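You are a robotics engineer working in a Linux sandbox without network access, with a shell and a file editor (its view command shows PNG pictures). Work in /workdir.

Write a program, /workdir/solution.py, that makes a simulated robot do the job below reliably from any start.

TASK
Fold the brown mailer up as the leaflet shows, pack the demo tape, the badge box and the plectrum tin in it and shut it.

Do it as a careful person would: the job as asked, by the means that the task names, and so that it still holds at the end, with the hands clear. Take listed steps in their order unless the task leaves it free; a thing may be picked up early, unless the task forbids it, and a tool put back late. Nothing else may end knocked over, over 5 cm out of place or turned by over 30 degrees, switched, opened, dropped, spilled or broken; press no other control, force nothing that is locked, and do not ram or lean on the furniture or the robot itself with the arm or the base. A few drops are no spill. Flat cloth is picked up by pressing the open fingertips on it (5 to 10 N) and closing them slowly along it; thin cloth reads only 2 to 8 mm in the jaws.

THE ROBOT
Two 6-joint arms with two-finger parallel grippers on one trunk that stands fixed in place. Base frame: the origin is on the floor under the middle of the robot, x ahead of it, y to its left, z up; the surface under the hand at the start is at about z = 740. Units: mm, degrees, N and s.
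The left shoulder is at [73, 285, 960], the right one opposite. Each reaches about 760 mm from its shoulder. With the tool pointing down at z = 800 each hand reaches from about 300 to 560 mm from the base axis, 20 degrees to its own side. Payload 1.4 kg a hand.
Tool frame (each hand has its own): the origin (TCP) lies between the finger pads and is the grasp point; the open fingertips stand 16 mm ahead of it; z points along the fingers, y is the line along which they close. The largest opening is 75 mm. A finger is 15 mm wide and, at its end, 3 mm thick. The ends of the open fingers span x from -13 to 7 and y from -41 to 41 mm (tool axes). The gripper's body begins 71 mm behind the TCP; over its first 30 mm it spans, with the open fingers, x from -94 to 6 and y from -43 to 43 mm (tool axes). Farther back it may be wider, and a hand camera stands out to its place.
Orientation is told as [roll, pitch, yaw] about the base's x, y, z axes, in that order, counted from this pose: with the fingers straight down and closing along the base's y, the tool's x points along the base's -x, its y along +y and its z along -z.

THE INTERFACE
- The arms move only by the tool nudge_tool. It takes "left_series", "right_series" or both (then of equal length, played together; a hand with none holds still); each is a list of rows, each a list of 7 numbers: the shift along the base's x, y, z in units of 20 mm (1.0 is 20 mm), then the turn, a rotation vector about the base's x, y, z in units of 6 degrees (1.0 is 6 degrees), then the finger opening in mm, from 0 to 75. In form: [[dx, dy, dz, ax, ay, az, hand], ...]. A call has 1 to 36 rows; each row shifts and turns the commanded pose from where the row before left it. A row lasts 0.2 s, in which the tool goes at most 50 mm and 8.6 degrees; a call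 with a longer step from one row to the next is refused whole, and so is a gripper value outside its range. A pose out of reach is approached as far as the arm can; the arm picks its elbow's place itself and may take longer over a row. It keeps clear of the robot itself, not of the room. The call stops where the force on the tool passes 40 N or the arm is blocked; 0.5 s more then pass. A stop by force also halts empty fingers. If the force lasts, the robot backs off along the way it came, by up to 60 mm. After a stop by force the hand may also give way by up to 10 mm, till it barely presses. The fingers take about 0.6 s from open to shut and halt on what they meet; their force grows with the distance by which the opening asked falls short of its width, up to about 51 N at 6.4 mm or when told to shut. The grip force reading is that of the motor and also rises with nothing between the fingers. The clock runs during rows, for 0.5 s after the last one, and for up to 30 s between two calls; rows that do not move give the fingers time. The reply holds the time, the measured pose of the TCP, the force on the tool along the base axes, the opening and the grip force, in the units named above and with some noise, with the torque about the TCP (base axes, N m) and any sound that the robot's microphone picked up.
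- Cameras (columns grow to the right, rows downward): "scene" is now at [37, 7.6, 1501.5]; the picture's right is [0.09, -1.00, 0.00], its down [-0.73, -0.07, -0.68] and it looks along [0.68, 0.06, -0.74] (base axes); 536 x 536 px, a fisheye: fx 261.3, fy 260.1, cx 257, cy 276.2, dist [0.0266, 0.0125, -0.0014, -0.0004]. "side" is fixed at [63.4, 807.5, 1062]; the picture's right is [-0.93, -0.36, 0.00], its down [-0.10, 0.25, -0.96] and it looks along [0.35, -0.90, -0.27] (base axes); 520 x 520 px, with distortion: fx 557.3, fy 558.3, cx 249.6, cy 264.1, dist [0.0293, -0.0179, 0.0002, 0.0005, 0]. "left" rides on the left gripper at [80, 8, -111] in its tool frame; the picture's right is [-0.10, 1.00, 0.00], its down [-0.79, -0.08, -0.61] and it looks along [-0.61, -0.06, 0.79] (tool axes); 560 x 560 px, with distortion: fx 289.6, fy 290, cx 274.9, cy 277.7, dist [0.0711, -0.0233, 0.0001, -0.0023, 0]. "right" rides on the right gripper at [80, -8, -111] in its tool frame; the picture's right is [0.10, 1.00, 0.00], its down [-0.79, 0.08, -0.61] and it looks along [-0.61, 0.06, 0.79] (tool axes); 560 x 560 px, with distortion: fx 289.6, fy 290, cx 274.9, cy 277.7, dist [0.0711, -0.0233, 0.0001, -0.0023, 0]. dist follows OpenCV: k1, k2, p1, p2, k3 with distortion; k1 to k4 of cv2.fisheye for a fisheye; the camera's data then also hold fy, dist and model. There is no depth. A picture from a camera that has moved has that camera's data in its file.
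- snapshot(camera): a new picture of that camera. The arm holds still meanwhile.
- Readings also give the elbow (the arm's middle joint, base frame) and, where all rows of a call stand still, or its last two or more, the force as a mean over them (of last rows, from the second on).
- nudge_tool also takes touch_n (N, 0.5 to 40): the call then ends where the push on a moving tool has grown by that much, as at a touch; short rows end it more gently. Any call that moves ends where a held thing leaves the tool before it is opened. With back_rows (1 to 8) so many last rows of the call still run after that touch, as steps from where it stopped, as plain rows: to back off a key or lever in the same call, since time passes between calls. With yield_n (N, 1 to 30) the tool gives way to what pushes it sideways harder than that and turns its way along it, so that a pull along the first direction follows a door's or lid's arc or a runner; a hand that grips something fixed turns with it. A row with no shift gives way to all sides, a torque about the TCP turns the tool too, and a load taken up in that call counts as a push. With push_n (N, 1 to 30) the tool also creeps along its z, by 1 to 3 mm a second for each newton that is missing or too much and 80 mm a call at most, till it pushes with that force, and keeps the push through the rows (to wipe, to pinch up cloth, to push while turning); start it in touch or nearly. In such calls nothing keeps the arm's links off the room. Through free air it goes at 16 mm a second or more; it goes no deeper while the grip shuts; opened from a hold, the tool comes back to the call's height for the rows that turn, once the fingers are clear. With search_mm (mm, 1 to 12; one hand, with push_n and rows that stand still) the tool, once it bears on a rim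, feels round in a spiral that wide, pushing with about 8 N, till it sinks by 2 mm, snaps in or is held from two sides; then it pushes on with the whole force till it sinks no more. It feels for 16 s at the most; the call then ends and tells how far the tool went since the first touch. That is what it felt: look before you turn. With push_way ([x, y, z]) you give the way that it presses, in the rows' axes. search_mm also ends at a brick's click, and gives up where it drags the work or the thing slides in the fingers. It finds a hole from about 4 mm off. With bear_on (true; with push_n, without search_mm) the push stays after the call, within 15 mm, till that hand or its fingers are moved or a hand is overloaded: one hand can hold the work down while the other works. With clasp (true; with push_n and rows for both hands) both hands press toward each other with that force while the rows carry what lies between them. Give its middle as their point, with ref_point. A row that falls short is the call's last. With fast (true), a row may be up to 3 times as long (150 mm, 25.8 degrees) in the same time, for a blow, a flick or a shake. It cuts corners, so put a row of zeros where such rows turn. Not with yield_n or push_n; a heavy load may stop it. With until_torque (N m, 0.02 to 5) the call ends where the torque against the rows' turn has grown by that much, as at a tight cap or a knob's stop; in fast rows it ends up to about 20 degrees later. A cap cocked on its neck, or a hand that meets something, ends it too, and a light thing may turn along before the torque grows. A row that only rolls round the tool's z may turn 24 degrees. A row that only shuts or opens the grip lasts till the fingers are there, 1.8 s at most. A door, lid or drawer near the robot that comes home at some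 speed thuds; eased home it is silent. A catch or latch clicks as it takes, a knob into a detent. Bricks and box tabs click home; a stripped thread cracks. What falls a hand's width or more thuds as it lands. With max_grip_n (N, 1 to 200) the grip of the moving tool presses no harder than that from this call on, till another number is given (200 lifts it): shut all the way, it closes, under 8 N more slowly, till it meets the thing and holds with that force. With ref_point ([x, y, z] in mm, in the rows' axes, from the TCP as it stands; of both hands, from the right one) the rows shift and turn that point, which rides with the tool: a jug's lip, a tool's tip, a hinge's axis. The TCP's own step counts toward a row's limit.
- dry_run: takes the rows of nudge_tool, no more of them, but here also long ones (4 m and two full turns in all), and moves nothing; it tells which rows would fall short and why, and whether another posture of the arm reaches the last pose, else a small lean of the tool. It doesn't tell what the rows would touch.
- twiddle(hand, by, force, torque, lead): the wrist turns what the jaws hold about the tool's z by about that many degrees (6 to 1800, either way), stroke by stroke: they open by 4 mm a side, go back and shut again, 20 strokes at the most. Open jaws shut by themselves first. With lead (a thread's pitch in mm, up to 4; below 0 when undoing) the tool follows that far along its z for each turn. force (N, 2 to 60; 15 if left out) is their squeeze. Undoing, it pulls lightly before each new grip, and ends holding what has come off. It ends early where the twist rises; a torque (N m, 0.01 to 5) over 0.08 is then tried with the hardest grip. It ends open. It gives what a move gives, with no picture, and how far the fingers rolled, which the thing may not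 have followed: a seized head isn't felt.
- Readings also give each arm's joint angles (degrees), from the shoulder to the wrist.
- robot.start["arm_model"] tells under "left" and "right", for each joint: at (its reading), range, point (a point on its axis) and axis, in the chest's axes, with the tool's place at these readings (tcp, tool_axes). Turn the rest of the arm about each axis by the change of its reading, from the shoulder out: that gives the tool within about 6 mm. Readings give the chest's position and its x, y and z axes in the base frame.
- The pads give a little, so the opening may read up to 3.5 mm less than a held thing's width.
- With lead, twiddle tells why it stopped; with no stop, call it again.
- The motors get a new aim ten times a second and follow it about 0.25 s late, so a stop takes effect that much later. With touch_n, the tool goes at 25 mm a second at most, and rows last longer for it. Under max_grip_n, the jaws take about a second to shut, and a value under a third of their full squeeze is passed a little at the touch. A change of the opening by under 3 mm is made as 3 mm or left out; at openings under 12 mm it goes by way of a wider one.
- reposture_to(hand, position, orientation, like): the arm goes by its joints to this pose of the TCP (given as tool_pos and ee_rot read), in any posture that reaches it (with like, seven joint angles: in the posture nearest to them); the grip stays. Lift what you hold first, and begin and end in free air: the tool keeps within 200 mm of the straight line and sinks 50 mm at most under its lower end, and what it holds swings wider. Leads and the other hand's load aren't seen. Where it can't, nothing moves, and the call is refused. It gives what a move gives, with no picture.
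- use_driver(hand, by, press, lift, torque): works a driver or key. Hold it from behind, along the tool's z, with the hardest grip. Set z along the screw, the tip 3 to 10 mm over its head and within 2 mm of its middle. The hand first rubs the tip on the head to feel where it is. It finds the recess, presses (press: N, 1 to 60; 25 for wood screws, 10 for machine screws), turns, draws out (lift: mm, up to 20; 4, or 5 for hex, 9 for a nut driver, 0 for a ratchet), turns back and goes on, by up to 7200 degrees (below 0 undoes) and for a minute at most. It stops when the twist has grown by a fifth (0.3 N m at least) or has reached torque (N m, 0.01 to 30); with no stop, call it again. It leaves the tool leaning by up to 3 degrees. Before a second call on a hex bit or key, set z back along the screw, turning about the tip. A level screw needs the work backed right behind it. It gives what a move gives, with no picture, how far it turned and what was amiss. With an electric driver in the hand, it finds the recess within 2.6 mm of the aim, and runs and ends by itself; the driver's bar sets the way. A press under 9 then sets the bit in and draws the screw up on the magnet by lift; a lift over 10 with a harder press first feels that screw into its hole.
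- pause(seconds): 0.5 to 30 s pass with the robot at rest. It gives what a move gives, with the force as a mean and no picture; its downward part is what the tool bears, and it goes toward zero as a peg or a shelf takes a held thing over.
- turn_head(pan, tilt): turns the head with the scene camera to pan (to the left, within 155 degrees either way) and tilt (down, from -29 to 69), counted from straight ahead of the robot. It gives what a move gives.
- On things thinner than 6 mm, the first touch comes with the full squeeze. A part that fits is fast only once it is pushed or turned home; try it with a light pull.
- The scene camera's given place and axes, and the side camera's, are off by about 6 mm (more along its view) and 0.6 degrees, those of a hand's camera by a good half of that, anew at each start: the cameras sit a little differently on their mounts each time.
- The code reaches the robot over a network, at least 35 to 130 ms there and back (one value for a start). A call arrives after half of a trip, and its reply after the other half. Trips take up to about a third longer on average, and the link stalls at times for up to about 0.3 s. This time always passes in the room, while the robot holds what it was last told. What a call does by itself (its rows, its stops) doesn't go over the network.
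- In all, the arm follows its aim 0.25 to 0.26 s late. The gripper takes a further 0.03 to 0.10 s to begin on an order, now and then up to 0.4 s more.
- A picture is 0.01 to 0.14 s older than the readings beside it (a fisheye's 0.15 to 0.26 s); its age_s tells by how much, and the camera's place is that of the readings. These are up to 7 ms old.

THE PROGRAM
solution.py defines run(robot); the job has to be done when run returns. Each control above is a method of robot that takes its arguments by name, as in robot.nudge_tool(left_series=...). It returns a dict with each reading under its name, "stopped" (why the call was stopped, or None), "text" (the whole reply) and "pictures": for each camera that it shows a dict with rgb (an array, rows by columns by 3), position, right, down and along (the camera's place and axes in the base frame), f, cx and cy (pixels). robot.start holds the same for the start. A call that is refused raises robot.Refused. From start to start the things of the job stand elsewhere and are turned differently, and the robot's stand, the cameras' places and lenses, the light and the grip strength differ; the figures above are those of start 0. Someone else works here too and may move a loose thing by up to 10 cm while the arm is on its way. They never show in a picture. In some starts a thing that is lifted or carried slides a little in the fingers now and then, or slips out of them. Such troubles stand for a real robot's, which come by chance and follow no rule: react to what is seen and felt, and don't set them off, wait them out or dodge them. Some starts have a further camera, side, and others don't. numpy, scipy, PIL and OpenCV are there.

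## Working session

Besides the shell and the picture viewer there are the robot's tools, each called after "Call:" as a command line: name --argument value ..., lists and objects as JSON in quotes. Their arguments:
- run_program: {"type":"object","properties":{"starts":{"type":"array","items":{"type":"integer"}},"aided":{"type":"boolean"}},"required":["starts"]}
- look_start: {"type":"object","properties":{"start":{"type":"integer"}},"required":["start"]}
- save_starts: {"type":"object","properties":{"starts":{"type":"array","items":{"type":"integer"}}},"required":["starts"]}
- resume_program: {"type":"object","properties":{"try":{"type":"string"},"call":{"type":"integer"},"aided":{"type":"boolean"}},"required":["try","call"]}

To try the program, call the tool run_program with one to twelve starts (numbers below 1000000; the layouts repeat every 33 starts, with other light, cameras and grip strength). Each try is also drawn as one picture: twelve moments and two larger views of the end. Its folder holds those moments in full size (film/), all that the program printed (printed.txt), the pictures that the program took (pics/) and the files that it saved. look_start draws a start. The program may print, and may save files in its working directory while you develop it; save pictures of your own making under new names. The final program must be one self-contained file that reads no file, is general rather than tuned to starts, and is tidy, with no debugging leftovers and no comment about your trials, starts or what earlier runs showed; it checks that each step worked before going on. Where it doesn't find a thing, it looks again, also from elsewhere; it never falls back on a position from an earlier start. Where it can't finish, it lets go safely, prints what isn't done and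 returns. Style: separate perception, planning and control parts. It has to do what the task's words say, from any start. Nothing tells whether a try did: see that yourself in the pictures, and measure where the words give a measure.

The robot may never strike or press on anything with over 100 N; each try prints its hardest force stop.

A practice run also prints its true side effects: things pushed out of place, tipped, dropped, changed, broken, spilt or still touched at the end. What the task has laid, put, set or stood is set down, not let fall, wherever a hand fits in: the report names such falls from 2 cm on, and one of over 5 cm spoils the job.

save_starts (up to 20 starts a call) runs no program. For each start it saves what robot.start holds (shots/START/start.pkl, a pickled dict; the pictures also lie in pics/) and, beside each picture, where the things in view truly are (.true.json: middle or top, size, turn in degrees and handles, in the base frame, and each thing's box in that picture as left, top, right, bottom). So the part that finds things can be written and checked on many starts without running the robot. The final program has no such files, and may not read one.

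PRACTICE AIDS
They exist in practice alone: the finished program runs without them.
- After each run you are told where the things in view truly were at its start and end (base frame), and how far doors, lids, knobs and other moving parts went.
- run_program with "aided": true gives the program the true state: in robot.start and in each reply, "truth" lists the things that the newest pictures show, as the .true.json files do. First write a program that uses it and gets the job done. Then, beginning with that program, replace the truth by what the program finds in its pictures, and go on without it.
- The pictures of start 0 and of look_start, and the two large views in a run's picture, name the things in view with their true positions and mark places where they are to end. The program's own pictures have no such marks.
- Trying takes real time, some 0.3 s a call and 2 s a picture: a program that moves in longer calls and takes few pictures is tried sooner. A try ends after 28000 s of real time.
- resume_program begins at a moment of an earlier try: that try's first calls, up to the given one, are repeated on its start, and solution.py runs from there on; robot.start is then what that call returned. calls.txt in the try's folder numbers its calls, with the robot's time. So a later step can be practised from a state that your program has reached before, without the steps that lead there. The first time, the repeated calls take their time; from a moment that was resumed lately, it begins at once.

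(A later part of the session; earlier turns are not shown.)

```bash
cd /workdir; cat src/e_job.py
```

```text
# ======================================================================================
# The job: each step is tried, looked at and, if need be, tried again
# ======================================================================================


class Job:
    TRIES = 3

    def __init__(self, robot):
        self.body = Body(robot)
        self.arms = self.body.arms
        self.mailer, self.items, self.side = None, {}, 1
        self.outcomes, self.locked = [], set()

    def steps(self):
        walls = {-1: 'left', 1: 'right'}
        return [('find the mailer', self.find_bearings),
                ('make room for it', self.make_room),
                ('fold the front wall', self.fold_front),
                ('fold the back wall', self.fold_back),
                *((f'turn the {name} ears in', partial(self.fold_ears, s)) for s, name in reversed(walls.items())),
                *((f'roll the {name} wall', partial(self.fold_side, s)) for s, name in walls.items()),
                *((f'pack the {name}', partial(self.pack, name)) for name in BERTHS),
                *((f'fold the {name} wing', partial(self.fold_wing, s)) for s, name in walls.items()),
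                ('fold the tuck flap', self.fold_flap),
                ('shut the lid', self.shut)]

    # Moving about

    def play(self, hand, *phases, **options):
        for ways in phases:
            self.body.move({hand: ways}, **options)

    def room(self, hand, but=None):
        mailers = [self.mailer, *self.outcomes] if self.mailer else []
        items = [item for name, item in self.items.items() if name != but]
        return Room(mailers, items, self.arms[OTHER[hand]].balls())

    def routed(self, hand, ways):
        """These ways, with a route through free air to the first of them."""
        return self.room(hand).route(hand, self.arms[hand].here(), ways[0]) + ways[1:]

    def visit(self, hand, ways, **options):
        self.play(hand, self.routed(hand, ways), **options)

    def pose_both(self, pose):
        routes = {hand: self.routed(hand, [pose(hand)]) for hand in SIDE}
        self.body.move(routes)
        for hand, route in routes.items():
            if len(route) > 4:
                self.arms[hand].get_in_step()

    def expect_grip(self, hand, least, what):
        if self.arms[hand].width < least:
            raise Trouble(f'the {hand} hand has no hold of the {what}')

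    def pinch(self, hand, way, what, opening=50):
        self.visit(hand, [way.back(60, opening=opening), way.but(step=15)])
        self.play(hand, [way.but(opening=0, rows=1)], settle=2)
        self.expect_grip(hand, 1.2, what)

    def let_go(self, hand, opening=50):
        here = self.arms[hand].here()
        self.play(hand, [here.but(rows=2), here.but(opening=opening, rows=3), here.back(60, opening=opening)], settle=0)

    def lift_off(self, hand):
        here = self.arms[hand].here()
        self.play(hand, [here.but(rows=2), here.raised(850)], settle=0)

    def back_out(self):
        """Free both hands from whatever they were at."""
        for hand, arm in self.arms.items():
            if self.room(hand).clearance(hand, arm.here(), arm.width) > 25:
                continue
            pinching = arm.aim.opening < arm.width - 0.8
            here = arm.here().but(opening=min(arm.width + 25, 75) if pinching else arm.aim.opening)
            for out in (here.back(60), here.back(25).but(50 * UP), here.but(60 * UP)):
                with suppress(Trouble):
                    self.play(hand, [here.but(rows=4), out.but(step=12)], max_grip_n=200)
                    break

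    # Looking

    def survey(self, ranges=None):
        """Stand back and read the mailer's place, and the creases in ranges, from three sides."""
        self.pose_both(watching)
        guesses = [*self.outcomes, self.mailer]
        fit = read_mailer(guesses, [self.body.view(name) for name in ('scene', *SIDE)], ranges or {})
        if fit.share < FAIR_FIT:
            self.pose_both(stowed)
            fit = read_mailer(guesses, [self.body.view('scene')], ranges or {})
        if fit.share < FAIR_FIT:
            raise Trouble('the mailer cannot be made out')
        self.mailer, self.outcomes = fit.mailer, []

    def glance(self, *hands):
        """Check the mailer's place while the hands are at work on it."""
        fit = read_mailer([self.mailer], [self.body.view(name) for name in ('scene', *hands)], {})
        if fit.share >= GOOD_FIT:
            distance, turn = offset_from(fit.mailer, (*self.mailer.pos[:2], self.mailer.yaw))
            self.mailer = self.mailer.placed(*fit.mailer.pos[:2], fit.mailer.yaw)
            if distance > 20 or turn > 10:
                raise Trouble('the mailer has moved')

    def locate(self, name):
        """Find a thing on the table: with the head's camera, else with the hands' from several places."""
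        self.pose_both(stowed)
        item = find_item(self.body.view('scene'), name)
        own = BERTHS[name].hand
        for hand, pose in ((hand, pose) for hand in (own, OTHER[own]) for pose in searching(hand)):
            if item:
                break
            self.body.move({hand: self.routed(hand, [pose]), OTHER[hand]: self.routed(OTHER[hand], [stowed(OTHER[hand])])})
            item = find_item(self.body.view(hand), name)
        if not item:
            raise Trouble(f'the {name} is not to be seen')
        self.items[name] = item

    def find_blank(self):
        self.pose_both(stowed)
        scene = self.body.view('scene')
        rough, _ = find_mailer(scene, Mailer(400, 0, 0), range(0, 360, 4), 1000)
        fit = fit_outline(rough, [scene], [(0, 0)], (20, 6))
        return scene, fit.mailer if fit.share >= FAIR_FIT else None

    def find_bearings(self):
        """Find the flat blank, and use it as a chart to learn where the hands and the cameras truly are."""
        self.body.call('turn_head', pan=0, tilt=62)
        (scene, blank), shots = self.find_blank(), []
        for attempt in range(self.TRIES + 1):
            if blank is None:
                self.body.call('turn_head', pan=0, tilt=58 - 3 * attempt)
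                scene, blank = self.find_blank()
                continue
            self.mailer = blank
            self.items = {name: item for name in SIZES if (item := find_item(scene, name))}
            for hand, arm in self.arms.items():
                for view in calibration_views(hand, blank.pos, 13, attempt):
                    self.visit(hand, [view])
                    shots.append(arm.shot(self.body.camera(hand)))
                self.visit(hand, [stowed(hand)])
            scene, blank = self.find_blank()
            if blank is None or max(offset_from(blank, (*self.mailer.pos[:2], self.mailer.yaw))) > 2:
                shots = []
                continue
            errors, exact, count = calibrate(blank, shots)
            if count >= 6:
                break
        else:
            raise Trouble('the flat blank cannot be made out')
        head = locate_camera(scene, exact).cameras[0]
        self.mailer, self.body.head_pose = exact, (head.pos, head.R)
        for hand, arm in self.arms.items():
            self.body.tints[hand] = np.median([shot.camera.tint for shot in shots if shot.hand == hand], 0)
            arm.errors = errors[hand]
            arm.rebase()

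    # Trying

    def achieve(self, done, attempt, look, tries=TRIES):
        """Make attempts, and look after each, till a thing is done."""
        for _ in range(tries):
            if done():
                return
            try:
                attempt()
            except Trouble as trouble:
                print(f'Starting over: {trouble}.')
                self.back_out()
            look()
        if not done():
            raise Trouble(f'it did not work in {tries} attempts')

    def achieve_fold(self, attempt, ranges, least, prepare):
        """Fold till the first crease in ranges rests at the least angle or more."""
        def prepared_attempt():
            prepare()
            attempt()
        crease = next(iter(ranges))
        self.achieve(lambda: self.mailer.angles[crease] >= least, prepared_attempt, lambda: self.survey(ranges))

    def expect(self, *shapes):
        """Note the angles that the mailer may have after the stroke that now begins."""
        self.outcomes = [self.mailer.bent(angles) for angles in shapes]

    def is_at(self, station, distance, turn):
        return np.less(offset_from(self.mailer, station), (distance, turn)).all()

    # The things to pack

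    def pick_up(self, name, plan_for):
        """Look at a thing from close by, take it, and return the plan that it is held for."""
        for _ in range(self.TRIES):
            plan = plan_for(self.items[name])
            if plan is None:
                raise Trouble(f'there is no way to take the {name} where it stands')
            self.visit(plan.hand, [plan.look])
            seen = find_item(self.body.view(plan.hand), name, near=plan.item.foot)
            if seen is None:
                raise Trouble(f'the {name} is not where it was')
            self.items[name] = seen
            turn = wrap(seen.yaw - plan.item.yaw, 180)
            if np.linalg.norm(seen.foot - plan.item.foot) < 15 and abs(turn) < 15:
                break
        else:
            raise Trouble(f'the {name} keeps moving')
        plan = plan.from_place(replace(seen, yaw=plan.item.yaw + turn))
        self.play(plan.hand, plan.take, settle=2)
        self.play(plan.hand, [plan.grip.but(opening=seen.size[1] + 14, rows=3)], settle=0)
        self.play(plan.hand, [plan.grip.but(opening=0, rows=1)], settle=9, max_grip_n=25)
        self.expect_grip(plan.hand, seen.size[1] - 6, name)
        return plan

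    def carry(self, name, plan_for):
        plan = self.pick_up(name, plan_for)
        arm = self.arms[plan.hand]
        least = arm.width - 6
        try:
            for ways in (plan.lift, plan.track, plan.lower):
                self.play(plan.hand, ways, carrying=True)
                self.expect_grip(plan.hand, least, name)
        except Trouble:
            if arm.width > least:
                self.play(plan.hand, plan.way_back(arm.here()), carrying=True)
            raise
        self.items[name] = plan.goal
        self.play(plan.hand, plan.leave, max_grip_n=200)
        return plan

    def park(self, name, swept):
        """Bring a thing to where it is out of the way and handy for packing."""
        def parked():
            item = self.items[name]
            return out_of_the_way(item, swept) and plan_packing(item, Mailer(*WallHold.STATION))

        def plan_for(item):
            spots = parking_spots(item, [other for other in self.items.values() if other.name != name], swept)
            return plan_parking(item, spots, self.room(BERTHS[name].hand, but=name))

        self.achieve(parked, lambda: self.carry(name, plan_for), lambda: self.locate(name), 4)

    def make_room(self):
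        self.side = 1 if abs(wrap(self.mailer.yaw)) <= 90 else -1
        for name in BERTHS:
            self.locate(name)
        path = [slid(self.mailer, flat_station(self.side), share) for share in np.linspace(0, 1, 9)]
        swept = np.vstack([mailer_points(blank) for blank in path])
        for name in sorted(BERTHS, key=lambda name: -abs(self.items[name].foot[1])):
            self.park(name, swept)
        self.survey()

    def pack(self, name):
        def packed():
            return (abs(self.mailer.local(self.items[name].foot)[:2]) < (80, 52)).all()

        def attempt():
            self.park(name, mailer_points(self.mailer))
            self.bring_box(WallHold.STATION)
            plan = self.carry(name, lambda item: plan_packing(item, self.mailer))
            self.play(plan.hand, plan.exit, settle=0)

        def look():
            self.survey()
            self.visit('right', [peering(self.mailer)])
            inside = seen_in_box(self.body.view('right'), name, self.mailer)
            self.visit('right', [watching('right')], settle=0)
            if inside:
                self.items[name] = BERTHS[name].item(name, self.mailer)
            else:
                self.locate(name)

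        self.achieve(packed, attempt, look, 4)

    # The mailer

    def bring_blank(self):
        def shove():
            stroke = Shove(self.mailer, station)
            self.body.move({hand: self.routed(hand, ways) for hand, ways in stroke.approach.items()})
            self.outcomes = [stroke.result]
            self.body.move(stroke.close_in)
            self.body.move(stroke.slide)
            if ways := stroke.catch_up({hand: arm.finger() for hand, arm in self.arms.items()}):
                self.body.move(ways)
            self.body.move(stroke.leave)

        station = flat_station(self.side)
        self.achieve(lambda: self.is_at(station, 22, 8), shove, self.survey, 8)

    def bring_box(self, station, distance=12, turn=4):
        def drag():
            stroke = Drag(self.mailer, station)
            self.visit(OTHER[stroke.hand], [stowed(OTHER[stroke.hand])], settle=0)
            self.pinch(stroke.hand, stroke.grip, 'front wall')
            self.outcomes = [stroke.result]
            self.play(stroke.hand, stroke.track, settle=2)
            self.mailer = stroke.result
            self.let_go(stroke.hand)

        self.achieve(lambda: self.is_at(station, distance, turn), drag, self.survey, 6)

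    def fold_front(self):
        def attempt():
            hand, holder = HAND_AT[self.side], HAND_AT[-self.side]
            self.visit(holder, FrontFold(self.mailer, self.side).hold)
            self.glance(holder, hand)
            stroke = FrontFold(self.mailer, self.side, next(forces))
            self.visit(hand, stroke.approach, settle=0)
            for _ in range(6 if self.mailer.angles['front'] < 15 else 0):
                self.play(hand, stroke.catch)
                self.play(hand, stroke.lift, settle=0)
                caught = stroke.edge_caught(self.arms[hand].finger(stroke.lift[-1].pad))
                self.play(hand, stroke.lower if caught else stroke.start_over, settle=0)
                if caught:
                    break
            self.expect({'front': 89, **dict.fromkeys(ears, -25)})
            self.play(hand, *stroke.fold)
            self.body.wait(3)
            self.play(hand, stroke.leave)
            self.lift_off(holder)

        forces, ears = iter((19, 21, 24)), {('front ear', s): (-48, 12) for s in BOX_SIDES}
        self.achieve_fold(attempt, {'front': (0, 108), **ears}, 86, self.bring_blank)

    def fold_back(self):
        def attempt():
            hand, holder = HAND_AT[-self.side], HAND_AT[self.side]
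            self.pinch(holder, BackFold(self.mailer, self.side).anchor, 'front wall')
            self.mailer = self.mailer.placed(*BackFold.station(self.side))
            stroke = BackFold(self.mailer, self.side)
            self.body.move({holder: stroke.tip_up, hand: self.routed(hand, stroke.approach)})
            self.play(hand, stroke.scoop)
            self.play(holder, stroke.set_down, settle=0)
            self.visit(holder, stroke.hold)
            self.glance(holder)
            stroke = BackFold(self.mailer, self.side)
            self.expect({'back': 76, 'lid': -44, **{('back ear', s): -8 for s in BOX_SIDES}})
            self.play(hand, stroke.take, settle=2)
            self.expect_grip(hand, 1.2, 'lid')
            self.play(hand, *stroke.fold)
            self.lift_off(holder)
            self.visit(holder, [watching(holder)], settle=0)
            self.play(hand, *stroke.overfold)
            self.body.wait(4)
            self.play(hand, stroke.ease)
            self.let_go(hand)

        self.achieve_fold(attempt, {'back': (0, 96), 'lid': (-72, 24)}, 62,
                          lambda: self.bring_box(BackFold.station(self.side), 80, 30))

    def fold_ears(self, side):
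        def attempt():
            hand, holder = HAND_AT[side], HAND_AT[-side]
            self.visit(holder, EarFold(self.mailer, 'front', side).hold)
            self.glance(hand)
            todo = [wall for wall in ('front', 'back') if self.mailer.angles[wall + ' ear', side] < 72]
            self.expect(dict.fromkeys(ranges, 89))
            for wall in todo:
                stroke = EarFold(self.mailer, wall, side)
                self.visit(hand, stroke.approach)
                self.play(hand, stroke.take, settle=2)
                self.expect_grip(hand, 1.2, wall + ' ear')
                self.play(hand, stroke.fold)
                self.body.wait(3)
                self.play(hand, stroke.ease)
                self.play(hand, stroke.leave, settle=0)
            self.lift_off(holder)

        def prepared_attempt():
            self.bring_box(box_station(370))
            attempt()

        ranges = {('front ear', side): (-36, 108), ('back ear', side): (-12, 108)}
        self.achieve(lambda: min(self.mailer.angles[ear] for ear in ranges) >= 72, prepared_attempt,
                     lambda: self.survey(ranges))

    def fold_side(self, side):
        def attempt():
            hand, holder = HAND_AT[side], HAND_AT[-side]
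            self.bring_box(box_station(385))
            stroke = SideFold(self.mailer, side)
            self.pinch(holder, stroke.anchor, 'far side', 40)
            self.body.move({holder: stroke.tip_up, hand: self.routed(hand, stroke.approach)})
            self.play(hand, stroke.scoop)
            self.play(holder, stroke.set_down, settle=0)
            self.mailer = self.mailer.bent({'back': 90})
            self.glance(holder)
            stroke, clicks = SideFold(self.mailer, side), self.body.clicks
            self.expect({**dict.fromkeys(ranges, 90), 'front': 88}, dict(zip(ranges, (50, 50, 65))))
            self.play(hand, *stroke.fold)
            self.play(hand, stroke.squeeze[0], settle=0)
            self.play(hand, stroke.squeeze[1], settle=2)
            self.play(hand, *stroke.push_home, max_grip_n=6)
            self.play(hand, stroke.leave, settle=0, max_grip_n=200)
            if self.body.clicks > clicks:
                self.locked.add(side)
            self.visit(hand, [watching(hand)], settle=0)
            self.let_go(holder, 35)

        ranges = {('outer', side): (0, 96), ('top', side): (0, 96), ('inner', side): (0, 120)}
        self.achieve(lambda: side in self.locked and self.mailer.angles['outer', side] > 75, attempt,
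                     lambda: self.survey({**ranges, 'back': (66, 96)}))

    @contextmanager
    def wall_held(self, side):
        hand, hold = HAND_AT[side], WallHold(self.mailer, side)
        self.visit(hand, hold.approach)
        self.play(hand, hold.take)
        self.expect_grip(hand, 5, 'side wall')
        self.mailer = hold.result
        self.play(hand, hold.hold)
        self.glance(OTHER[hand])
        yield
        self.play(hand, hold.leave, settle=0)

    def raise_lid(self, side):
        def attempt():
            with self.wall_held(-side):
                stroke = LidLift(self.mailer, side, next(tops))
                self.expect({'lid': -15})
                self.visit(HAND_AT[side], stroke.approach)
                self.play(HAND_AT[side], stroke.push)
                self.body.wait(2)
                self.play(HAND_AT[side], stroke.leave)

        tops = iter((-5, 3, 11))
        self.achieve_fold(attempt, {'lid': (-60, 18)}, -21, lambda: self.bring_box(WallHold.STATION, 25, 8))

    def fold_wing(self, side):
        def attempt():
            with self.wall_held(-side):
                stroke = WingFold(self.mailer, side)
                self.expect({('wing', side): 92})
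                self.visit(HAND_AT[side], stroke.approach)
                self.play(HAND_AT[side], *stroke.fold)
                self.body.wait(3)
                self.play(HAND_AT[side], stroke.leave)

        self.achieve_fold(attempt, {('wing', side): (-12, 108), 'lid': (-42, 30)}, 80, lambda: self.raise_lid(side))

    def fold_flap(self):
        def attempt():
            with self.wall_held(-1):
                stroke = FlapFold(self.mailer, 1)
                self.expect({'flap': 60})
                self.visit(HAND_AT[1], stroke.approach)
                self.play(HAND_AT[1], stroke.take, settle=2)
                self.expect_grip(HAND_AT[1], 1.2, 'tuck flap')
                self.play(HAND_AT[1], *stroke.fold)
                self.body.wait(2)
                self.play(HAND_AT[1], stroke.ease)
                self.let_go(HAND_AT[1], 40)

        self.achieve_fold(attempt, {'flap': (0, 96), 'lid': (-42, 30)}, 42,
                          lambda: self.bring_box(WallHold.STATION, 25, 8))

    def shut(self):
        def attempt():
            hand, holder = HAND_AT[1], HAND_AT[-1]
            self.visit(holder, Closing(self.mailer, 1).hold)
            self.glance(hand)
            stroke = Closing(self.mailer, 1)
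            self.expect({'lid': 90, 'flap': 92}, {'lid': 45, 'flap': 70})
            self.visit(hand, stroke.approach)
            self.play(hand, *stroke.swing, *stroke.tuck)
            self.body.move({hand: stroke.spread, holder: stroke.unhold})
            self.play(hand, *stroke.press, settle=2)
            self.play(hand, stroke.leave)
            self.body.wait(3)

        self.achieve_fold(attempt, {'lid': (-24, 90), 'flap': (30, 108)}, 84,
                          lambda: self.bring_box(WallHold.STATION, 15, 6))

    def stand_clear(self):
        with suppress(Trouble):
            self.back_out()
            self.pose_both(stowed)


def run(robot):
    job = Job(robot)
    steps = job.steps()
    try:
        while steps:
            steps[0][1]()
            steps.pop(0)
    except Trouble as trouble:
        print(f'Giving up: {trouble}. Not done:', '; '.join(name for name, _ in steps) + '.')
    else:
        print('The mailer is folded, packed and shut.')
    job.stand_clear()
```

```bash
cd /workdir; cat src/c_plan.py | sed -n 1,400p
```

```text
# ======================================================================================
# Planning: free moves, and the strokes that push, fold and carry
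# ======================================================================================


@dataclass
class Way:
    """A pose for the fingertips, and how to get there.

    With pad (1 or -1) the pose is that of the finger on this side of the tool's y. On the way the hand comes to
    exert the torque and the force, the latter at the point `at` if that is given. step is in mm a row.
    """
    p: np.ndarray
    R: np.ndarray
    opening: float = None
    force: np.ndarray = field(default_factory=ZERO.copy)
    torque: np.ndarray = field(default_factory=ZERO.copy)
    at: np.ndarray = None
    pad: float = 0
    step: float = 30
    rows: int = None

    def but(self, shift=ZERO, **changes):
        return replace(self, p=self.p + shift, **changes)

    def back(self, distance, **changes):
        return self.but(-distance * self.R[:, 2], **changes)

    def raised(self, height):
        return self.but(max(height - self.p[2], 0) * UP)

    def centred(self):
        """The same pose, told by the middle between the fingertips."""
        return self.but(-self.pad * self.opening / 2 * self.R[:, 1], pad=0) if self.pad else self


def pad_toward(R, way):
    """Which finger of a tool stands toward this way."""
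    return np.sign(R[:, 1] @ way)


def leaning(angle, toward, upright=UP):
    c, n = cos_sin(angle)
    return c * upright + n * toward


def at_ease(hand, p, tilt):
    """The pose at p with the fingers down, tilted away from the shoulder."""
    return Way(vec(*p), rot_z(heading(p - shoulder(hand))) @ rot_y(-tilt) @ TOOL_DOWN)


def leeway(hand, *ways):
    """How freely an arm takes these poses: degrees to a joint's limit, or mm from its camera to the robot's stand."""
    def one(way):
        camera = way.p + way.R @ (88, 0, -138)
        return min(reach_margin(hand, way.p, way.R), max(camera[0] - 176, camera[2] - 863))
    return min(one(way.centred()) for way in ways)


def stowed(hand):
    """Out of the head camera's view of the table."""
    return at_ease(hand, vec(330, 400 * SIDE[hand], 1100), 30)


def watching(hand):
    """With the hand's camera on the middle of the table."""
    return Way(vec(380, 240 * SIDE[hand], 980), tool_axes(vec(0, 0.78 * SIDE[hand], 0.62), vec(-1, 0, 0)))


def peering(box):
    """With the right hand's camera looking down into the box."""
    return Way(box.at('base', 40, -30, 190), tool_axes(box.way('base', 0.25, 0, 1), box.way('base', 0.3, -1)))


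def searching(hand):
    """Poses from which a hand's camera sees its half of the table from several sides."""
    spots = [at_ease(hand, vec(x, y * SIDE[hand], 960), tilt) for x, y, tilt in ((400, 480, 5), (440, 180, 10))]
    return [spot.but(R=spot.R @ rot_z(roll)) for spot in spots for roll in (0, 80, -80)]


def calibration_views(hand, centre, count, seed):
    """Varied poses, well above the table, in which the hand's camera looks at a spot; near ones follow each other."""
    random, views = np.random.default_rng(seed), []
    while len(views) < count:
        p = random.uniform((300, -60, 850), (520, 260, 900)) * (1, SIDE[hand], 1)
        lean, camera = (rot_z(angle)[:, 0] for angle in random.uniform(0, 360, 2))
        R = tool_axes(leaning(random.uniform(0, 65), lean), camera)
        eye, sight = p + R @ (80, 0, -127), R @ (-0.61, 0, 0.79)
        if sight[2] > -0.6 or eye[2] < 880 or eye[0] < 200 or (p + R @ (-95, 0, -64))[2] < 840:
            continue
        if np.linalg.norm(eye + sight * (TABLE - eye[2]) / sight[2] - centre) < 110 and reach_margin(hand, p, R) > 12:
            views.append(Way(p, R, 75))
    ordered = [stowed(hand)]
    while views:
        distances = [abs(posture(hand, view) - posture(hand, ordered[-1])).max() for view in views]
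        ordered.append(views.pop(np.argmin(distances)))
    return ordered[1:]


def posture(hand, way):
    return inverse(hand, way.p - way.R @ TIP, way.R, stretch=True)


def glide(hand, start, end, straight):
    """Poses a row apart, in which the joints turn evenly; with straight the fingertips keep to a line."""
    first, last = posture(hand, start), posture(hand, end)
    count = 1 + int(max(np.linalg.norm(end.p - start.p) / 40, np.linalg.norm(last - first) / 8))
    ways = []
    for share in np.arange(1, count) / count:
        p, R = forward(hand, first + share * (last - first))
        ways.append(Way(start.p + share * (end.p - start.p) if straight else p + R @ TIP, R, rows=1))
    return ways + [Way(end.p, end.R, rows=1)]


PANEL_POINTS = {name: np.vstack([np.argwhere(raster[::9, ::9])[:, ::-1] * 9 - Rim.RASTER, PANELS[name][3]])
                for name, raster in RIM.rasters.items()}
ITEM_POINTS = np.mgrid[-0.5:0.5:9j, -0.5:0.5:5j, 0.3:1:4j].reshape(3, -1).T
LEAFLET = 675


def mailer_points(mailer):
    frames = {name: mailer.frame(name) for name in PANELS}
    return np.vstack([p + PANEL_POINTS[name] @ R[:, :2].T for name, (R, p) in frames.items()])


class Room:
    """What an arm keeps clear of: the table, the leaflet at its back, the work and the balls of the other arm."""

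    def __init__(self, mailers, items, balls):
        points = [*map(mailer_points, mailers), *(item.at(ITEM_POINTS) for item in items)]
        self.work, self.balls = cKDTree(np.vstack([ZERO, *points])), balls

    def clearance(self, hand, way, opening):
        balls = arm_balls(hand, posture(hand, way), opening)
        centres = balls[:, :3]
        gaps = (self.work.query(centres)[0], centres[:, 2] - TABLE,
                np.maximum(LEAFLET - centres[:, 0], centres[:, 2] - 1000),
                (cdist(centres, self.balls[:, :3]) - self.balls[:, 3]).min(1))
        return (np.min(gaps, 0) - balls[:, 3]).min()

    def risk(self, hand, path, opening):
        """Zero for a path that keeps its distance, or at least gains it as it leaves its ends."""
        gaps = np.array([self.clearance(hand, way, opening) for way in path])
        leeways = np.array([leeway(hand, way) for way in path])
        rows = np.arange(len(path))
        wanted = np.minimum(np.minimum(gaps[0] + 4 * rows, gaps[-1] + 4 * rows[::-1]), 20) - 2
        cramped = np.maximum(min(leeways[0], leeways[-1], 4) - leeways, 0)
        return (np.maximum(wanted - gaps, 0) ** 2).sum() + 100 * cramped.sum()

    def route(self, hand, start, end):
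        """Ways that lead through free air from one pose to another."""
        opening = start.opening if end.opening is None else end.opening
        end = end.but(opening=opening).centred()
        aside = at_ease(hand, vec(340, 330 * SIDE[hand], 980), 15)
        detours = [[], *([start.raised(height), end.raised(height)] for height in (860, 930, 1000, 1060)), [aside],
                   [start.raised(930), aside, end.raised(930)], [start.back(60), aside, end.back(60)]]
        best, least = None, np.inf
        for detour, straight in itertools.product(detours, (True, False)):
            knots = [start, *detour, end]
            path = [way for a, b in zip(knots, knots[1:]) for way in glide(hand, a, b, straight)]
            risk = self.risk(hand, [start, *path], max(start.opening, opening))
            if risk < least:
                best, least = path, risk
            if least == 0:
                break
        best[len(best) // 3].opening = opening
        return best + best[-1:]


def pressing(spot, force):
    """Come down on a spot with shut fingers and hold it down."""
    return [spot.but(100 * UP, opening=0), spot.but(10 * UP), spot.but(step=4), spot.but(force=-force * UP, rows=3)]


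def flat_station(side):
    """Where the blank lies while its long walls are folded: its front toward the hand at that side."""
    return 370, -105 * side, -90 + 87 * side


def box_station(x):
    """Where the box stands from then on: its front toward the robot."""
    return x, 0, -90


def offset_from(mailer, station):
    """Distance and turn by which the mailer is off a station."""
    return np.linalg.norm(mailer.pos[:2] - station[:2]), abs(wrap(mailer.yaw - station[2]))


def slid(blank, station, share):
    """The flat blank on its way to a station: it gets there before it has turned all the way."""
    return blank.placed(*blank.toward(station, min(1.6 * share, 1)).pos[:2], blank.toward(station, share).yaw)


class Shove:
    """Two fingertips on the table, in opposite corners of the blank's outline, slide it toward a station."""
    CORNERS = [(vec(0, -125), vec(0, -1))] + [
        (vec(s * x, y), vec(s * u, v)) for s in BOX_SIDES
        for x, y, u, v in ((145, -63, 0.7, -0.7), (145, 63, 0.7, 0.7), (103, 134, 0.97, 0.25), (81, 240, 0.8, 0.6))]

    def __init__(self, blank, station):
        self.blank, self.station = blank, station
        choices = itertools.product(itertools.permutations(self.CORNERS, 2), (1, 0.7, 0.45, 0.25))
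        corners, share = max(choices, key=lambda choice: self.rating(*choice))
        self.result = slid(blank, station, share)
        distance, turn = offset_from(self.result, (*blank.pos[:2], blank.yaw))
        shares = np.linspace(0, share, 3 + int(max(distance / 10, turn / 4)))
        self.approach, self.close_in, self.slide, self.goal, self.leave = {}, {}, {}, {}, {}
        for hand, corner in zip(SIDE, corners):
            start, end = (self.finger(hand, corner, s, gap) for s, gap in ((0, 18), (share, 9)))
            track = [self.finger(hand, corner, s, -8) for s in shares]
            self.approach[hand] = [start.but(70 * UP, opening=0), start.but(10 * UP),
                                   start.but(force=-2.5 * UP, step=4)]
            self.close_in[hand] = [track[0].but(force=-2.5 * UP, step=8)]
            self.slide[hand] = [b.but(force=0.75 * unit(b.p - a.p + 1e-6) - 2.5 * UP, rows=1)
                                for a, b in zip(track, track[1:])]
            self.goal[hand] = self.finger(hand, corner, share, 3).p
            self.leave[hand] = [end.but(rows=3), end.but(90 * UP)]

    def catch_up(self, fingers):
        """Further ways for the fingers, now at these places, that the table's friction has held back."""
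        lags = {hand: (self.goal[hand] - finger) * (1, 1, 0) for hand, finger in fingers.items()}
        return {hand: [self.slide[hand][-1].but(lag, rows=5)] for hand, lag in lags.items() if np.linalg.norm(lag) > 14}

    def finger(self, hand, corner, share, gap=0):
        p = slid(self.blank, self.station, share).at('base', *(corner[0] + gap * corner[1]), -CARD / 2)
        return at_ease(hand, p, np.interp(np.linalg.norm((p - shoulder(hand))[:2]), (400, 600), (4, 35)))

    def rating(self, corners, share):
        (left, left_out), (right, right_out) = corners
        if min(unit(left - right) @ left_out, unit(right - left) @ right_out) < 0.7:
            return -np.inf
        worst = 20
        for s in (0, share / 2, share):
            a, b = (self.finger(hand, corner, s, 9) for hand, corner in zip(SIDE, corners))
            worst = min(worst, leeway('left', a, a.but(70 * UP)), leeway('right', b, b.but(70 * UP)),
                        (min(a.p[0], b.p[0]) - 240) / 2, (a.p[1] - b.p[1] - 150) / 4)
        return worst + 30 * share if worst > 6 else worst - 100


class FrontFold:
    """A pad catches the front wall's cut edge and lifts it; the shut fingers then get under it and fold it over."""
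    HEIGHT = 73

    def __init__(self, blank, side, force=19):
        self.blank, self.x = blank, -30 * side
        self.outward, self.camera = blank.way('base', 0, -1), blank.way('base', -side, 0)
        self.hinge = blank.at('base', self.x, -56.5, -CARD / 2)
        holder = tool_axes(leaning(40, blank.way('base', -0.25 * side, 1)), vec(-1, 0, 0))
        self.hold = pressing(Way(blank.at('base', -self.x, 8, CARD / 2), holder), 22)
        edge, under = self.edge, self.under
        self.approach = [edge(0, 14, height=80, opening=75)]
        self.catch = [edge(0, 14, height=14, step=20), edge(0, 12, height=-1.5, step=5),
                      edge(0, 0, 3, -1.5, height=-1.5, step=6), edge(0, 0, 7, -2, height=-1, rows=2)]
        self.lift = [edge(8.25 * k, 0, 7, min(1.8 * k, 4.5), rows=1) for k in (1, 2, 3, 4)]
        self.lower = [edge(20, 0, 4.9, 2.2, rows=1), edge(8, 0, 2.3, rows=1), edge(8, 16, rows=2)]
        self.start_over = [edge(33, 16, rows=2)]
        self.fold = [[edge(27, 22), under(24, 100, 50, opening=0, rows=6), under(5, 88, 55, step=15),
                      under(7, 62, 55, step=8)],
                     [under(*key, rows=2) for key in ((20, 58, 55, 1), (35, 55, 55, 2.5), (50, 55, 50, 3.5),
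                                                      (70, 55, 45, 4), (90, 55, 40, 4))],
                     [under(angle, 55, 38, 4, rows=2) for angle in (110, 130, 145)],
                     [under(152, 55, 38, 12, rows=3), under(157, 55, 38, force, rows=3)]]
        self.leave = [under(angle, 55, 38, push, rows=2) for angle, push in ((140, 4), (115, 1), (90, 0), (70, 0))]
        self.leave.append(under(70, 100, 38))

    def tool(self, lean):
        return tool_axes(leaning(lean, self.outward), self.camera)

    def edge(self, angle, gap, push=0.0, lift=0.0, height=0.0, **how):
        radial, R = leaning(90 - angle, self.outward), self.tool(10)
        return Way(self.hinge + (self.HEIGHT + gap) * radial + height * UP, R, pad=pad_toward(R, self.outward),
                   force=lift * leaning(-angle, self.outward) - push * radial, **how)

    def under(self, angle, radius, lean, force=0.0, **how):
        wall = self.blank.bent({'front': angle})
        return Way(wall.at('front', self.x, -56.5 - radius, -4), self.tool(lean),
                   force=force * wall.way('front', 0, 0, 1), **how)

    def edge_caught(self, pad):
        """Whether the pad, which now is at this place, has stayed on the edge."""
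        return np.linalg.norm(pad - self.hinge) > self.HEIGHT - 13


class BackFold:
    """One hand tips the blank by its front wall so that the other gets a finger under the lid and takes hold of it.

    That hand then folds the back wall over while the first one holds the base down.
    """

    def __init__(self, mailer, side):
        self.mailer, self.side = mailer, side
        self.hold = pressing(Way(mailer.at('base', 0, -20, CARD / 2), tool_axes(
            leaning(10, mailer.way('base', -1.15 * side, -1)), mailer.way('base', -side, 0))), 22)
        self.R = self.on_lid(45, 0).R
        self.pad = pad_toward(self.R, -UP)
        anchor = self.anchor = self.on_front(mailer)
        self.tip_up = [anchor.but(step=15), self.on_front(mailer.tipped(('outer', side), 12)).but(force=UP, rows=4)]
        self.set_down = [anchor.but(rows=4), anchor.but(rows=1), anchor.but(opening=50, rows=3), anchor.but(60 * UP)]
        self.approach = [self.under(275, 90, opening=75)]
        self.scoop = [self.under(262, 22), self.under(255, 13, step=8), self.under(205, 13, step=15)]
        self.take = [*(self.on_lid(angle, 0.35 * angle).but(R=self.R, pad=self.pad) for angle in (10, 22)),
                     self.bend(35, 12).but(pad=self.pad), self.bend(38, 10).but(pad=self.pad, opening=0, rows=5)]
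        self.fold = [[self.bend(*key)] for key in ((55, -5, 1), (75, -24, 2), (95, -46, 3), (110, -62, 3),
                                                   (122, -74, 1))]
        self.overfold = [[self.bend(*key)] for key in ((130, -90, 0), (140, -76, 4), (146, -70, 8))]
        self.ease = [self.on_lid(*key).but(force=-2 * UP) for key in ((130, -66), (110, -58), (85, -48))]

    @staticmethod
    def station(side):
        return 410, -95 * side, -90 + 68 * side

    def on_front(self, mailer):
        return Way(*mailer.pinch('front', (-20 * self.side, -104.5), (-0.2 * self.side, -1), (-self.side, 0)))

    def on_lid(self, back, lid):
        c, n = cos_sin(35)
        shape = self.mailer.bent({'back': back, 'lid': lid})
        return Way(*shape.pinch('lid', (-104 * self.side, 197), (-self.side * n, c), (-self.side, 0)))

    def under(self, y, height, **how):
        return Way(self.mailer.at('lid', -100 * self.side, y, height - CARD / 2), self.R, pad=self.pad, **how)

    def bend(self, back, lid, down=0):
        """The grip on the lid at these angles, with the load that both creases take there."""
        shape = self.mailer.bent({'back': back, 'lid': lid})
        lid_moment = np.clip(0.004 * lid, -0.2, 0.2)
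        push = (min(0.004 * back + 0.03, 0.22) - lid_moment) / 0.073
        if back <= 115:
            force = push * shape.way('back', 0, 0, 1) - down * shape.way('back', 0, 1)
        else:
            force = -(push / cos_sin(180 - back)[0] + down) * UP
        return self.on_lid(back, lid).but(force=force, torque=lid_moment * shape.way('base', 1, 0),
                                          at=shape.at('back', -90 * self.side, 129.5))


class Drag:
    """A hand takes the standing front wall by its middle and draws the mailer toward a station."""

    def __init__(self, mailer, station):
        self.mailer, self.station = mailer, station
        choices = itertools.product(itertools.product(SIDE, (1, -1), (0, -20, 20)), (1, 0.75, 0.5, 0.3))
        grip, share = max(choices, key=lambda choice: self.rating(*choice))
        self.hand, self.grip, self.result = grip[0], self.held(grip, 0), mailer.toward(station, share)
        count = 2 + int(share * offset_from(mailer, station)[1] / 10)
        self.track = [self.held(grip, share * k / count).but(force=0.5 * UP, step=15) for k in range(1, count + 1)]

    def held(self, grip, share):
        (_, camera, lean), front = grip, self.mailer.angles['front']
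        c, n = cos_sin(lean)
        moved = self.mailer.toward(self.station, share).bent({'front': front + (87 - front) * min(2 * share, 1)})
        return Way(*moved.pinch('front', (0, -104.5), (n, -c), (camera, 0)))

    def rating(self, grip, share):
        first, middle, last = (self.held(grip, s) for s in (0, share / 2, share))
        worst = leeway(grip[0], first.back(60), first, middle, last, last.back(60))
        return min(worst, 25) + 30 * share - abs(grip[2]) / 10 if worst > 8 else worst - 100


class EarFold:
    """A hand takes an ear by its faces, from above, and turns it in; the other holds the far side flap down."""

    def __init__(self, mailer, wall, side):
        self.mailer, self.wall, self.side, self.ear = mailer, wall, side, (wall + ' ear', side)
        self.hold = pressing(Way(mailer.at('base', -200 * side, -20, CARD / 2),
                                 tool_axes(mailer.way('base', -0.2 * side, -0.1, 1), vec(-1, 0, 0))), 18)
        self.toward_wall, self.lean, upright = {'front': (-1, 10, 88), 'back': (1, 22, 90)}[wall]
        now = mailer.angles[self.ear]
        grip = self.held(max(now, 15), upright)
        around = Way(self.held(now, mailer.angles[wall], 108).p, grip.R)
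        self.approach = [around.but(70 * UP, opening=40), around.but(step=15)]
        self.take = [grip.but(opening=0, rows=5)]
        self.fold = [self.held(angle, upright).but(rows=1) for angle in np.linspace(max(now, 15), 152, 21)[1:]]
        self.ease = [self.held(angle, upright).but(rows=1) for angle in np.linspace(152, 95, 9)[1:]]
        self.leave = [self.ease[-1].but(opening=30, rows=3), self.ease[-1].but(70 * UP, rows=None)]

    def held(self, angle, wall_angle, y=105):
        c, n = cos_sin(self.lean)
        s, t = self.side, self.toward_wall
        shape = self.mailer.bent({self.ear: angle, self.wall: wall_angle})
        return Way(*shape.pinch(self.ear, (120 * s, y * t), (s * n, t * c), (s * t, 0)))


def side_tool(mailer, side, outward, frontward):
    """Orientation for work on a side wall: leaning out and toward the front, the camera toward the front."""
    front = mailer.way('base', 0, -1)
    upright = leaning(frontward, front, mailer.way('base', 0, 0, 1))
    return tool_axes(leaning(outward, mailer.way('base', side, 0), upright), front)


class SideFold:
    """One hand tips the mailer by its far side so that the other gets under a side flap.

    That hand rolls the flap over the ears, takes the doubled wall between its fingers and pushes its tabs home.
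    """

    def __init__(self, mailer, side):
        self.mailer, self.side = mailer, side
```

```bash
cd /workdir; cat src/c_plan.py | sed -n 400,700p
```

```text
        self.mailer, self.side = mailer, side
        self.anchor = self.far_side(mailer)
        upright = mailer.bent({'back': 90})
        self.tip_up = [self.far_side(upright).but(force=-5 * UP, rows=5),
                       self.far_side(upright.tipped(('outer', -side), 9)).but(
                           force=-2 * UP, torque=0.1 * mailer.way('base', 0, -side), rows=4)]
        self.set_down = [self.far_side(upright).but(rows=4),
                         self.far_side(mailer.bent({'back': 91})).but(force=-12 * UP, rows=5)]
        self.approach = [self.under(275, 80, opening=0)]
        self.scoop = [self.under(262, 22), self.under(255, 14, step=8), self.under(217, 14, step=15)]
        push, roll, astride = self.push, self.roll, self.astride
        self.pad = pad_toward(side_tool(mailer, side, 0, 18), mailer.way('base', -side, 0))
        self.fold = [[push(20, 12, 55, 0.5, -5, 18), push(42, 15, 50, 1, 5, 25), push(66, 16, 38, 1.2, 15, 35),
                      push(85, 22, 25, 1.2, opening=56, pad=self.pad, rows=6)],
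                     [push(89, 48, 16, 1.5, pad=self.pad), push(89, 70, 10, 2.5, pad=self.pad)],
                     [roll(3, 42, 6, 4), roll(20, 42, 3, 1), roll(40, 44), roll(58, 50)]]
        self.squeeze = [[astride(24, 26, 1)], [astride(34, 0)]]
        self.push_home = [[astride(28, 0, rows=2)], [astride(18, 0, 12)], [astride(17, 0, 24)]]
        self.leave = [astride(17, 0), astride(18, 30), astride(95, 30, rows=None)]

    def far_side(self, mailer):
        s = -self.side
        if mailer.angles['inner', s] > 60:
            return Way(mailer.at('base', 87.3 * s, -5, 42), side_tool(mailer, s, 0, 20))
        c, n = cos_sin(28)
        return Way(*mailer.bent({('back ear', s): 90}).pinch(('back ear', s), (117 * s, 105), (s * n, c), (s, 0)))

    def under(self, x, height, **how):
        return Way(self.mailer.at('base', x * self.side, -5, height), side_tool(self.mailer, self.side, 55, 18), **how)

    def push(self, outer, curl, outward, force, y=22, frontward=45, **how):
        """A finger on the inner wall; curl is the sum of the angles of the two creases above the outer wall."""
        s, top = self.side, min(0.7 * curl, 70)
        shape = self.mailer.bent({('outer', s): outer, ('top', s): top, ('inner', s): curl - top})
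        return Way(shape.at(('inner', s), 215.5 * s, y, -CARD), side_tool(shape, s, outward, frontward),
                   force=force * shape.way(('inner', s), 0, 0, 1), **how)

    def roll(self, dip, radius, outward=0, gap=0):
        """One finger on the inner wall as it dips into the box, the other behind the outer wall."""
        c, n = cos_sin(dip)
        x = 84.5 - radius * c - CARD / 2 * n
        return Way(self.mailer.at('base', x * self.side, 22, 76 - radius * n + CARD / 2 * c),
                   side_tool(self.mailer, self.side, outward, 45), 92 + gap - x, -3 * c * UP, pad=self.pad, rows=3)

    def astride(self, height, opening, force=0, rows=3):
        x = 91.8 - max(opening, 9) / 2
        return Way(self.mailer.at('base', x * self.side, 22, height), side_tool(self.mailer, self.side, 0, 45), opening,
                   -force * UP, at=self.mailer.at('base', 87 * self.side, -40, 75), rows=rows)


class WallHold:
    """A hand takes a finished side wall from the front, draws the box to its station and holds it down."""
    STATION = box_station(425)

    def __init__(self, box, side):
        self.result = box.placed(*self.STATION)
        first, last = (Way(m.at('base', 87.3 * side, -12, 56), side_tool(m, side, 0, 52)) for m in (box, self.result))
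        away = 45 * (UP + self.result.way('base', 0, -1))
        self.approach = [first.but(away, opening=45), first.but(step=15)]
        self.take = [first.but(opening=0, rows=3)]
        self.hold = [last.but(step=12), last.but(force=-16 * UP, at=self.result.at('base', 72 * side, 0, 48), rows=4)]
        self.leave = [last.but(rows=3), last.but(opening=45, rows=3), last.but(away)]


def lid_tool(box, side, lid):
    """Orientation that comes at the lid from one side, in its plane."""
    c, n = cos_sin(68)
    shape = box.bent({'lid': lid})
    return tool_axes(shape.way('lid', side * n, c), shape.way('lid', side * c, -n))


class LidLift:
    """The shut fingers get behind the lid, which lies back, and push it nearly upright."""

    def __init__(self, box, side, top):
        R = lid_tool(box, side, 0)

        def behind(angle, force):
            shape = box.bent({'lid': angle})
            return Way(shape.at('lid', 98 * side, 192, -5), R, force=force * shape.way('lid', 0, 0, 1), rows=2)

        self.approach = [Way(box.at('base', 180 * side, 140, 130), R, 0), Way(box.at('base', 170 * side, 140, 100), R),
                         Way(box.at('base', 98 * side, 140, 100), R)]
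        self.push = [behind(-45, 0.5), behind(-30, 1.5), behind(-15, 2), behind(top, 2.3)]
        self.leave = [behind(top - 12, 1), behind(top - 27, 0)]
        self.leave.append(self.leave[-1].but(box.way('base', 80 * side, 0), rows=None))


class WingFold:
    """One finger swings a wing of the lid forward; the other comes behind the lid, and they squeeze the wing over."""

    def __init__(self, box, side):
        lid = box.angles['lid']
        R = lid_tool(box, side, max(lid + 5, -3))
        pad = pad_toward(R, box.way('lid', 0, 0, 1))

        def at(x, z, opening=None, wing=0, force=0.0, give=0, rows=None):
            shape = box.bent({('wing', side): wing, 'lid': lid + give})
            return Way(shape.at('lid', x * side, 176, z), R, opening, force * shape.way(('wing', side), 0, 0, 1),
                       pad=pad, rows=rows)

        self.approach = [at(172, -15, 62), at(126, -12)]
        self.fold = [[at(126, 0, force=0.5, rows=2), at(122, 20, None, 25, 1.5, 12, 3)],
                     [at(112, 40, None, 50, 2, 14, 3)],
                     [at(95, 48, None, 70, 2.5, 10, 2), at(80, 45, None, 88, 2.5, 4, 2)],
                     [at(55, 36, 42, 120, 2.5, rows=4)], [at(40, 17, 20, 150, 2.5, rows=4)]]
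        self.leave = [at(55, 36, 42, 120, 1, rows=3), at(80, 45, 62, rows=3), at(110, 45), at(172, 45)]


class FlapFold:
    """A hand takes the tuck flap by its faces and bends it forward."""

    def __init__(self, box, side):
        self.box, self.side = box, side
        grip = self.held(0, 18)
        around = Way(self.held(box.angles['lid'], box.angles['flap']).p, grip.R)
        self.approach = [around.back(55, opening=70), around.but(step=15)]
        self.take = [grip.but(opening=0, rows=5)]
        self.fold = [[self.bend(*key)] for key in ((-8, 50), (-20, 80), (-30, 100), (-40, 116))]
        self.ease = [self.held(-30, 90), self.held(-20, 68)]

    def held(self, lid, flap):
        c, n = cos_sin(31)
        shape = self.box.bent({'lid': lid, 'flap': flap})
        return Way(*shape.pinch('flap', (30 * self.side, 268), (self.side * n, c), (self.side, 0)))

    def bend(self, lid, flap):
        """The grip at these angles, with the load that both creases take there."""
        shape = self.box.bent({'lid': lid, 'flap': flap})
        flap_moment = 0.0035 * min(flap, 20 + 0.344 * flap)
        lid_moment = 0.0037 * max(lid - self.box.angles['lid'], 0.344 * lid - 20)
        return self.held(lid, flap).but(force=(lid_moment - flap_moment) / 0.11 * shape.way('lid', 0, 0, 1),
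                                        torque=flap_moment * shape.way('base', 1, 0),
                                        at=shape.at('lid', 20 * self.side, 239))


class Closing:
    """The open fingers straddle the lid's edge: one curls the flap in behind the front wall, one presses the lid down.

    The other hand bears on the far side wall's top meanwhile, with the notch between its fingertips.
    """

    def __init__(self, box, side):
        self.box, self.side = box, side
        notch = Way(box.at('base', -89 * side, -15, 69), side_tool(box, -side, 55, 45))
        self.hold = [notch.back(60, opening=16), notch.back(14), notch.but(2 * UP, step=5),
                     notch.but(force=-18 * UP, rows=3)]
        self.unhold = [notch.but(rows=2), notch.back(60), notch.back(60).but(box.way('base', -90 * side, 0, 60))]
        self.pad = pad_toward(self.tool(0), box.way('base', 0, -1))
        lid, flap = box.angles['lid'], box.angles['flap']
        on_flap, on_lid = self.on_flap, self.on_lid
        tilt = max(range(14, 45, 5), key=lambda t: min(leeway(HAND_AT[side], on_flap(lid, flap, t, gap=30)), 15))
        self.approach = [on_flap(lid, flap, tilt, gap=30), on_flap(lid, flap, tilt, 0.5, step=8)]
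        keys = ((min(lid + 9, 5), flap + 8, tilt - 2), (20, flap + 10, 3), (32, flap + 8, -5), (41, flap + 8))
        self.swing = [[on_flap(*key, down=1.5, step=12)] for key in keys if key[0] > lid]
        self.tuck = [[on_flap(*key[:2], down=2.2, inward=key[2], rows=3)]
                     for key in ((41, 85, 0.8), (42, 100, 1.7), (45, 114, 2.5), (53, 115, 2.5), (60, 115, 2.5))]
        self.tuck += [[on_lid(68, 17, 51, 3)], [on_lid(76, 5, 54, 3.5)]]
        self.spread = [on_lid(78, 2, 75, 3.5)]
        self.press = [[on_lid(90, 2, 75, 5)], [on_lid(90, 2, 75, 8)]]
        self.leave = [on_lid(90, 2, 75, 0), on_lid(90, 2, 75, 0).but(70 * UP, rows=7)]

    def tool(self, frontward):
        own_side = self.box.way('base', self.side, 0)
        return tool_axes(leaning(28, own_side, leaning(frontward, self.box.way('base', 0, -1))), own_side)

    def contacts(self, lid, flap, gap=0):
        shape, x = self.box.bent({'lid': lid, 'flap': flap}), -12 * self.side
        return shape.at('flap', x, 285, -CARD / 2 - gap), shape.at('lid', x, 193, -CARD / 2)

    def on_flap(self, lid, flap, frontward=None, down=0.0, inward=0.0, gap=0, **how):
        """The front finger on the flap. Without frontward the other one lies on the lid."""
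        front, rear = self.contacts(lid, flap, gap)
        opening = 75
        if frontward is None:
            frontward, opening = lid - 90 + flap / 2, min(np.linalg.norm(front - rear), 75)
        return Way(front, self.tool(frontward), opening, self.box.way('base', 0, inward, -down), pad=self.pad, **how)

    def on_lid(self, lid, frontward, opening, down):
        return Way(self.contacts(lid, 0)[1], self.tool(frontward), opening, -down * UP, pad=-self.pad, rows=3)


@dataclass
class Berth:
    """A thing's place in the box, and the grip in which a hand takes it there."""
    hand: str
    spot: tuple
    yaw: float
    lean: float
    opening: float

    def item(self, name, box):
        return Item(name, box.at('base', *self.spot, CARD / 2), box.yaw + self.yaw)


BERTHS = {BADGE: Berth('right', (29, -16), 90, 15, 58), TIN: Berth('right', (-30, -15), 90, 15, 50),
          TAPE: Berth('left', (0, 31), 0, 18, 27)}
CARRY_HEIGHT = 32


def grip_on(item, turn, lean):
    """Fingertip pose on a thing, with the camera and the wrist's lean toward its heading plus turn."""
    toward = rot_z(item.yaw + turn)[:, 0]
    height = item.size[2] - (22 if item.name == TAPE else 12) + max(abs(lean) - 20, 0) / 8
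    return Way(item.foot + height * UP, tool_axes(leaning(lean, toward), toward))


class Carry:
    """A thing is looked at, taken, carried low and level, and set down."""

    def __init__(self, hand, item, goal, turn, lean):
        self.hand, self.item, self.goal, self.turn, self.lean = hand, item, goal, turn, lean
        self.grip, self.place = grip_on(item, turn, lean), grip_on(goal, turn, lean)
        self.hover = self.grip.but(65 * UP, opening=75)
        tilt = rotation(30 * (item.name == TAPE) * rot_z(item.yaw)[:, 0])
        self.look = self.grip.but(R=tilt @ self.grip.R).back(80, opening=75)
        self.take = [self.hover, self.grip.but(20 * UP), self.grip.but(step=8)]
        self.lift = [self.grip.but(CARRY_HEIGHT * UP, step=10)]
        self.track = self.level_track(self.place)
        self.lower = [self.place.but(12 * UP, step=15), self.place.but(step=5), self.place.but(force=-UP, rows=2)]
        self.leave = [self.place.but(opening=75, rows=4), self.place.but(80 * UP, step=20)]

    def level_track(self, end):
        turn = wrap(self.goal.yaw - self.item.yaw)
        return [Way(self.grip.p + share * (end.p - self.grip.p) + CARRY_HEIGHT * UP, rot_z(share * turn) @ self.grip.R,
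                    step=22) for share in (1 / 3, 2 / 3, 1)]

    def way_back(self, here):
        """From a place on the way to where the thing stood."""
        path = [*self.lift, *self.track]
        nearest = min(range(len(path)), key=lambda k: np.linalg.norm(path[k].p - here.p))
        return [here.raised(path[nearest].p[2]), *path[nearest::-1], self.grip.but(step=6)]

    def from_place(self, item):
        """The same carry, of the thing as it has been seen from close by."""
        return Carry(self.hand, item, self.goal, self.turn, self.lean)

    def leeway(self):
        return leeway(self.hand, self.look, self.hover, self.grip, *self.track, self.place, self.leave[-1])


class Packing(Carry):
    """A carry that ends in the box. It comes in over the side wall, in front of the lid's wings."""

    def __init__(self, item, box):
        berth, self.box = BERTHS[item.name], box
        super().__init__(berth.hand, item, berth.item(item.name, box), 180, berth.lean)
        lane = self.place.but(box.way('base', 0, -20 - berth.spot[1]))
        beside = lane.but(box.way('base', -225 * SIDE[berth.hand] - berth.spot[0], 0))
        self.track = [*self.level_track(beside), beside.but(105 * UP, step=20), lane.but(105 * UP, step=20),
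                      self.place.but(92 * UP, step=15)]
        self.leave = [self.place.but(opening=berth.opening, rows=4), self.place.but(110 * UP, step=15)]
        self.exit = [lane.but(130 * UP), beside.but(140 * UP)]

    def from_place(self, item):
        return Packing(item, self.box)


def plan_packing(item, box):
    """The easier way of packing a thing from where it stands, or None. The tape's label stays toward the robot."""
    flips = (0,) if item.name == TAPE else (0, 180)
    plan = max((Packing(replace(item, yaw=item.yaw + flip), box) for flip in flips), key=Carry.leeway)
    return plan if plan.leeway() > 5 else None


def out_of_the_way(item, swept):
    """Whether a thing stands clear of the points that the mailer sweeps, and of where the hands work on it."""
    gap = cKDTree(swept[:, :2]).query(item.at(ITEM_POINTS)[:, :2])[0].min()
    return gap > 45 and abs(item.foot[1]) > 450


def parking_spots(item, others, swept):
    """Places at the table's end from which a thing can be packed later, the nearest first."""
    side, box = SIDE[BERTHS[item.name].hand], Mailer(*WallHold.STATION)
    yaws = (-45, -65, -25) if item.name == TAPE else (0, -30)
    spots = [Item(item.name, vec(x, y * side, TABLE), yaw) for x in range(335, 540, 40) for y in (470, 535)
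             for yaw in yaws]
    spots = [spot for spot in spots if all(np.linalg.norm(spot.foot - other.foot) > 92 for other in others)
             and out_of_the_way(spot, swept) and plan_packing(spot, box)]
    return sorted(spots, key=lambda spot: np.linalg.norm(spot.foot - item.foot))


def plan_parking(item, spots, room):
    """The easiest carry of a thing to one of the spots, or None."""
    hand, best, best_rating = BERTHS[item.name].hand, None, -np.inf
    turns, flips = ((0, 180), (0,)) if item.name == TAPE else ((0, 90, 180, 270), (0, 180))
    for turn, lean in itertools.product(turns, (0, 15, -15, 30, -28, 45)):
        grip = grip_on(item, turn, lean)
        if leeway(hand, grip) < 3:
            continue
        crowded = max(4 - room.clearance(hand, grip.but(10 * UP), 75), 0)
        for (rank, spot), flip in itertools.product(enumerate(spots[:6]), flips):
            plan = Carry(hand, item, replace(spot, yaw=spot.yaw + flip), turn, lean)
            free = plan.leeway()
            rating = min(free, 20) - abs(lean) / 10 - 4 * (turn % 180 > 0) - rank / 2 - 2 * crowded
            if free > 3 and rating > best_rating:
                best, best_rating = plan, rating
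    return best
```

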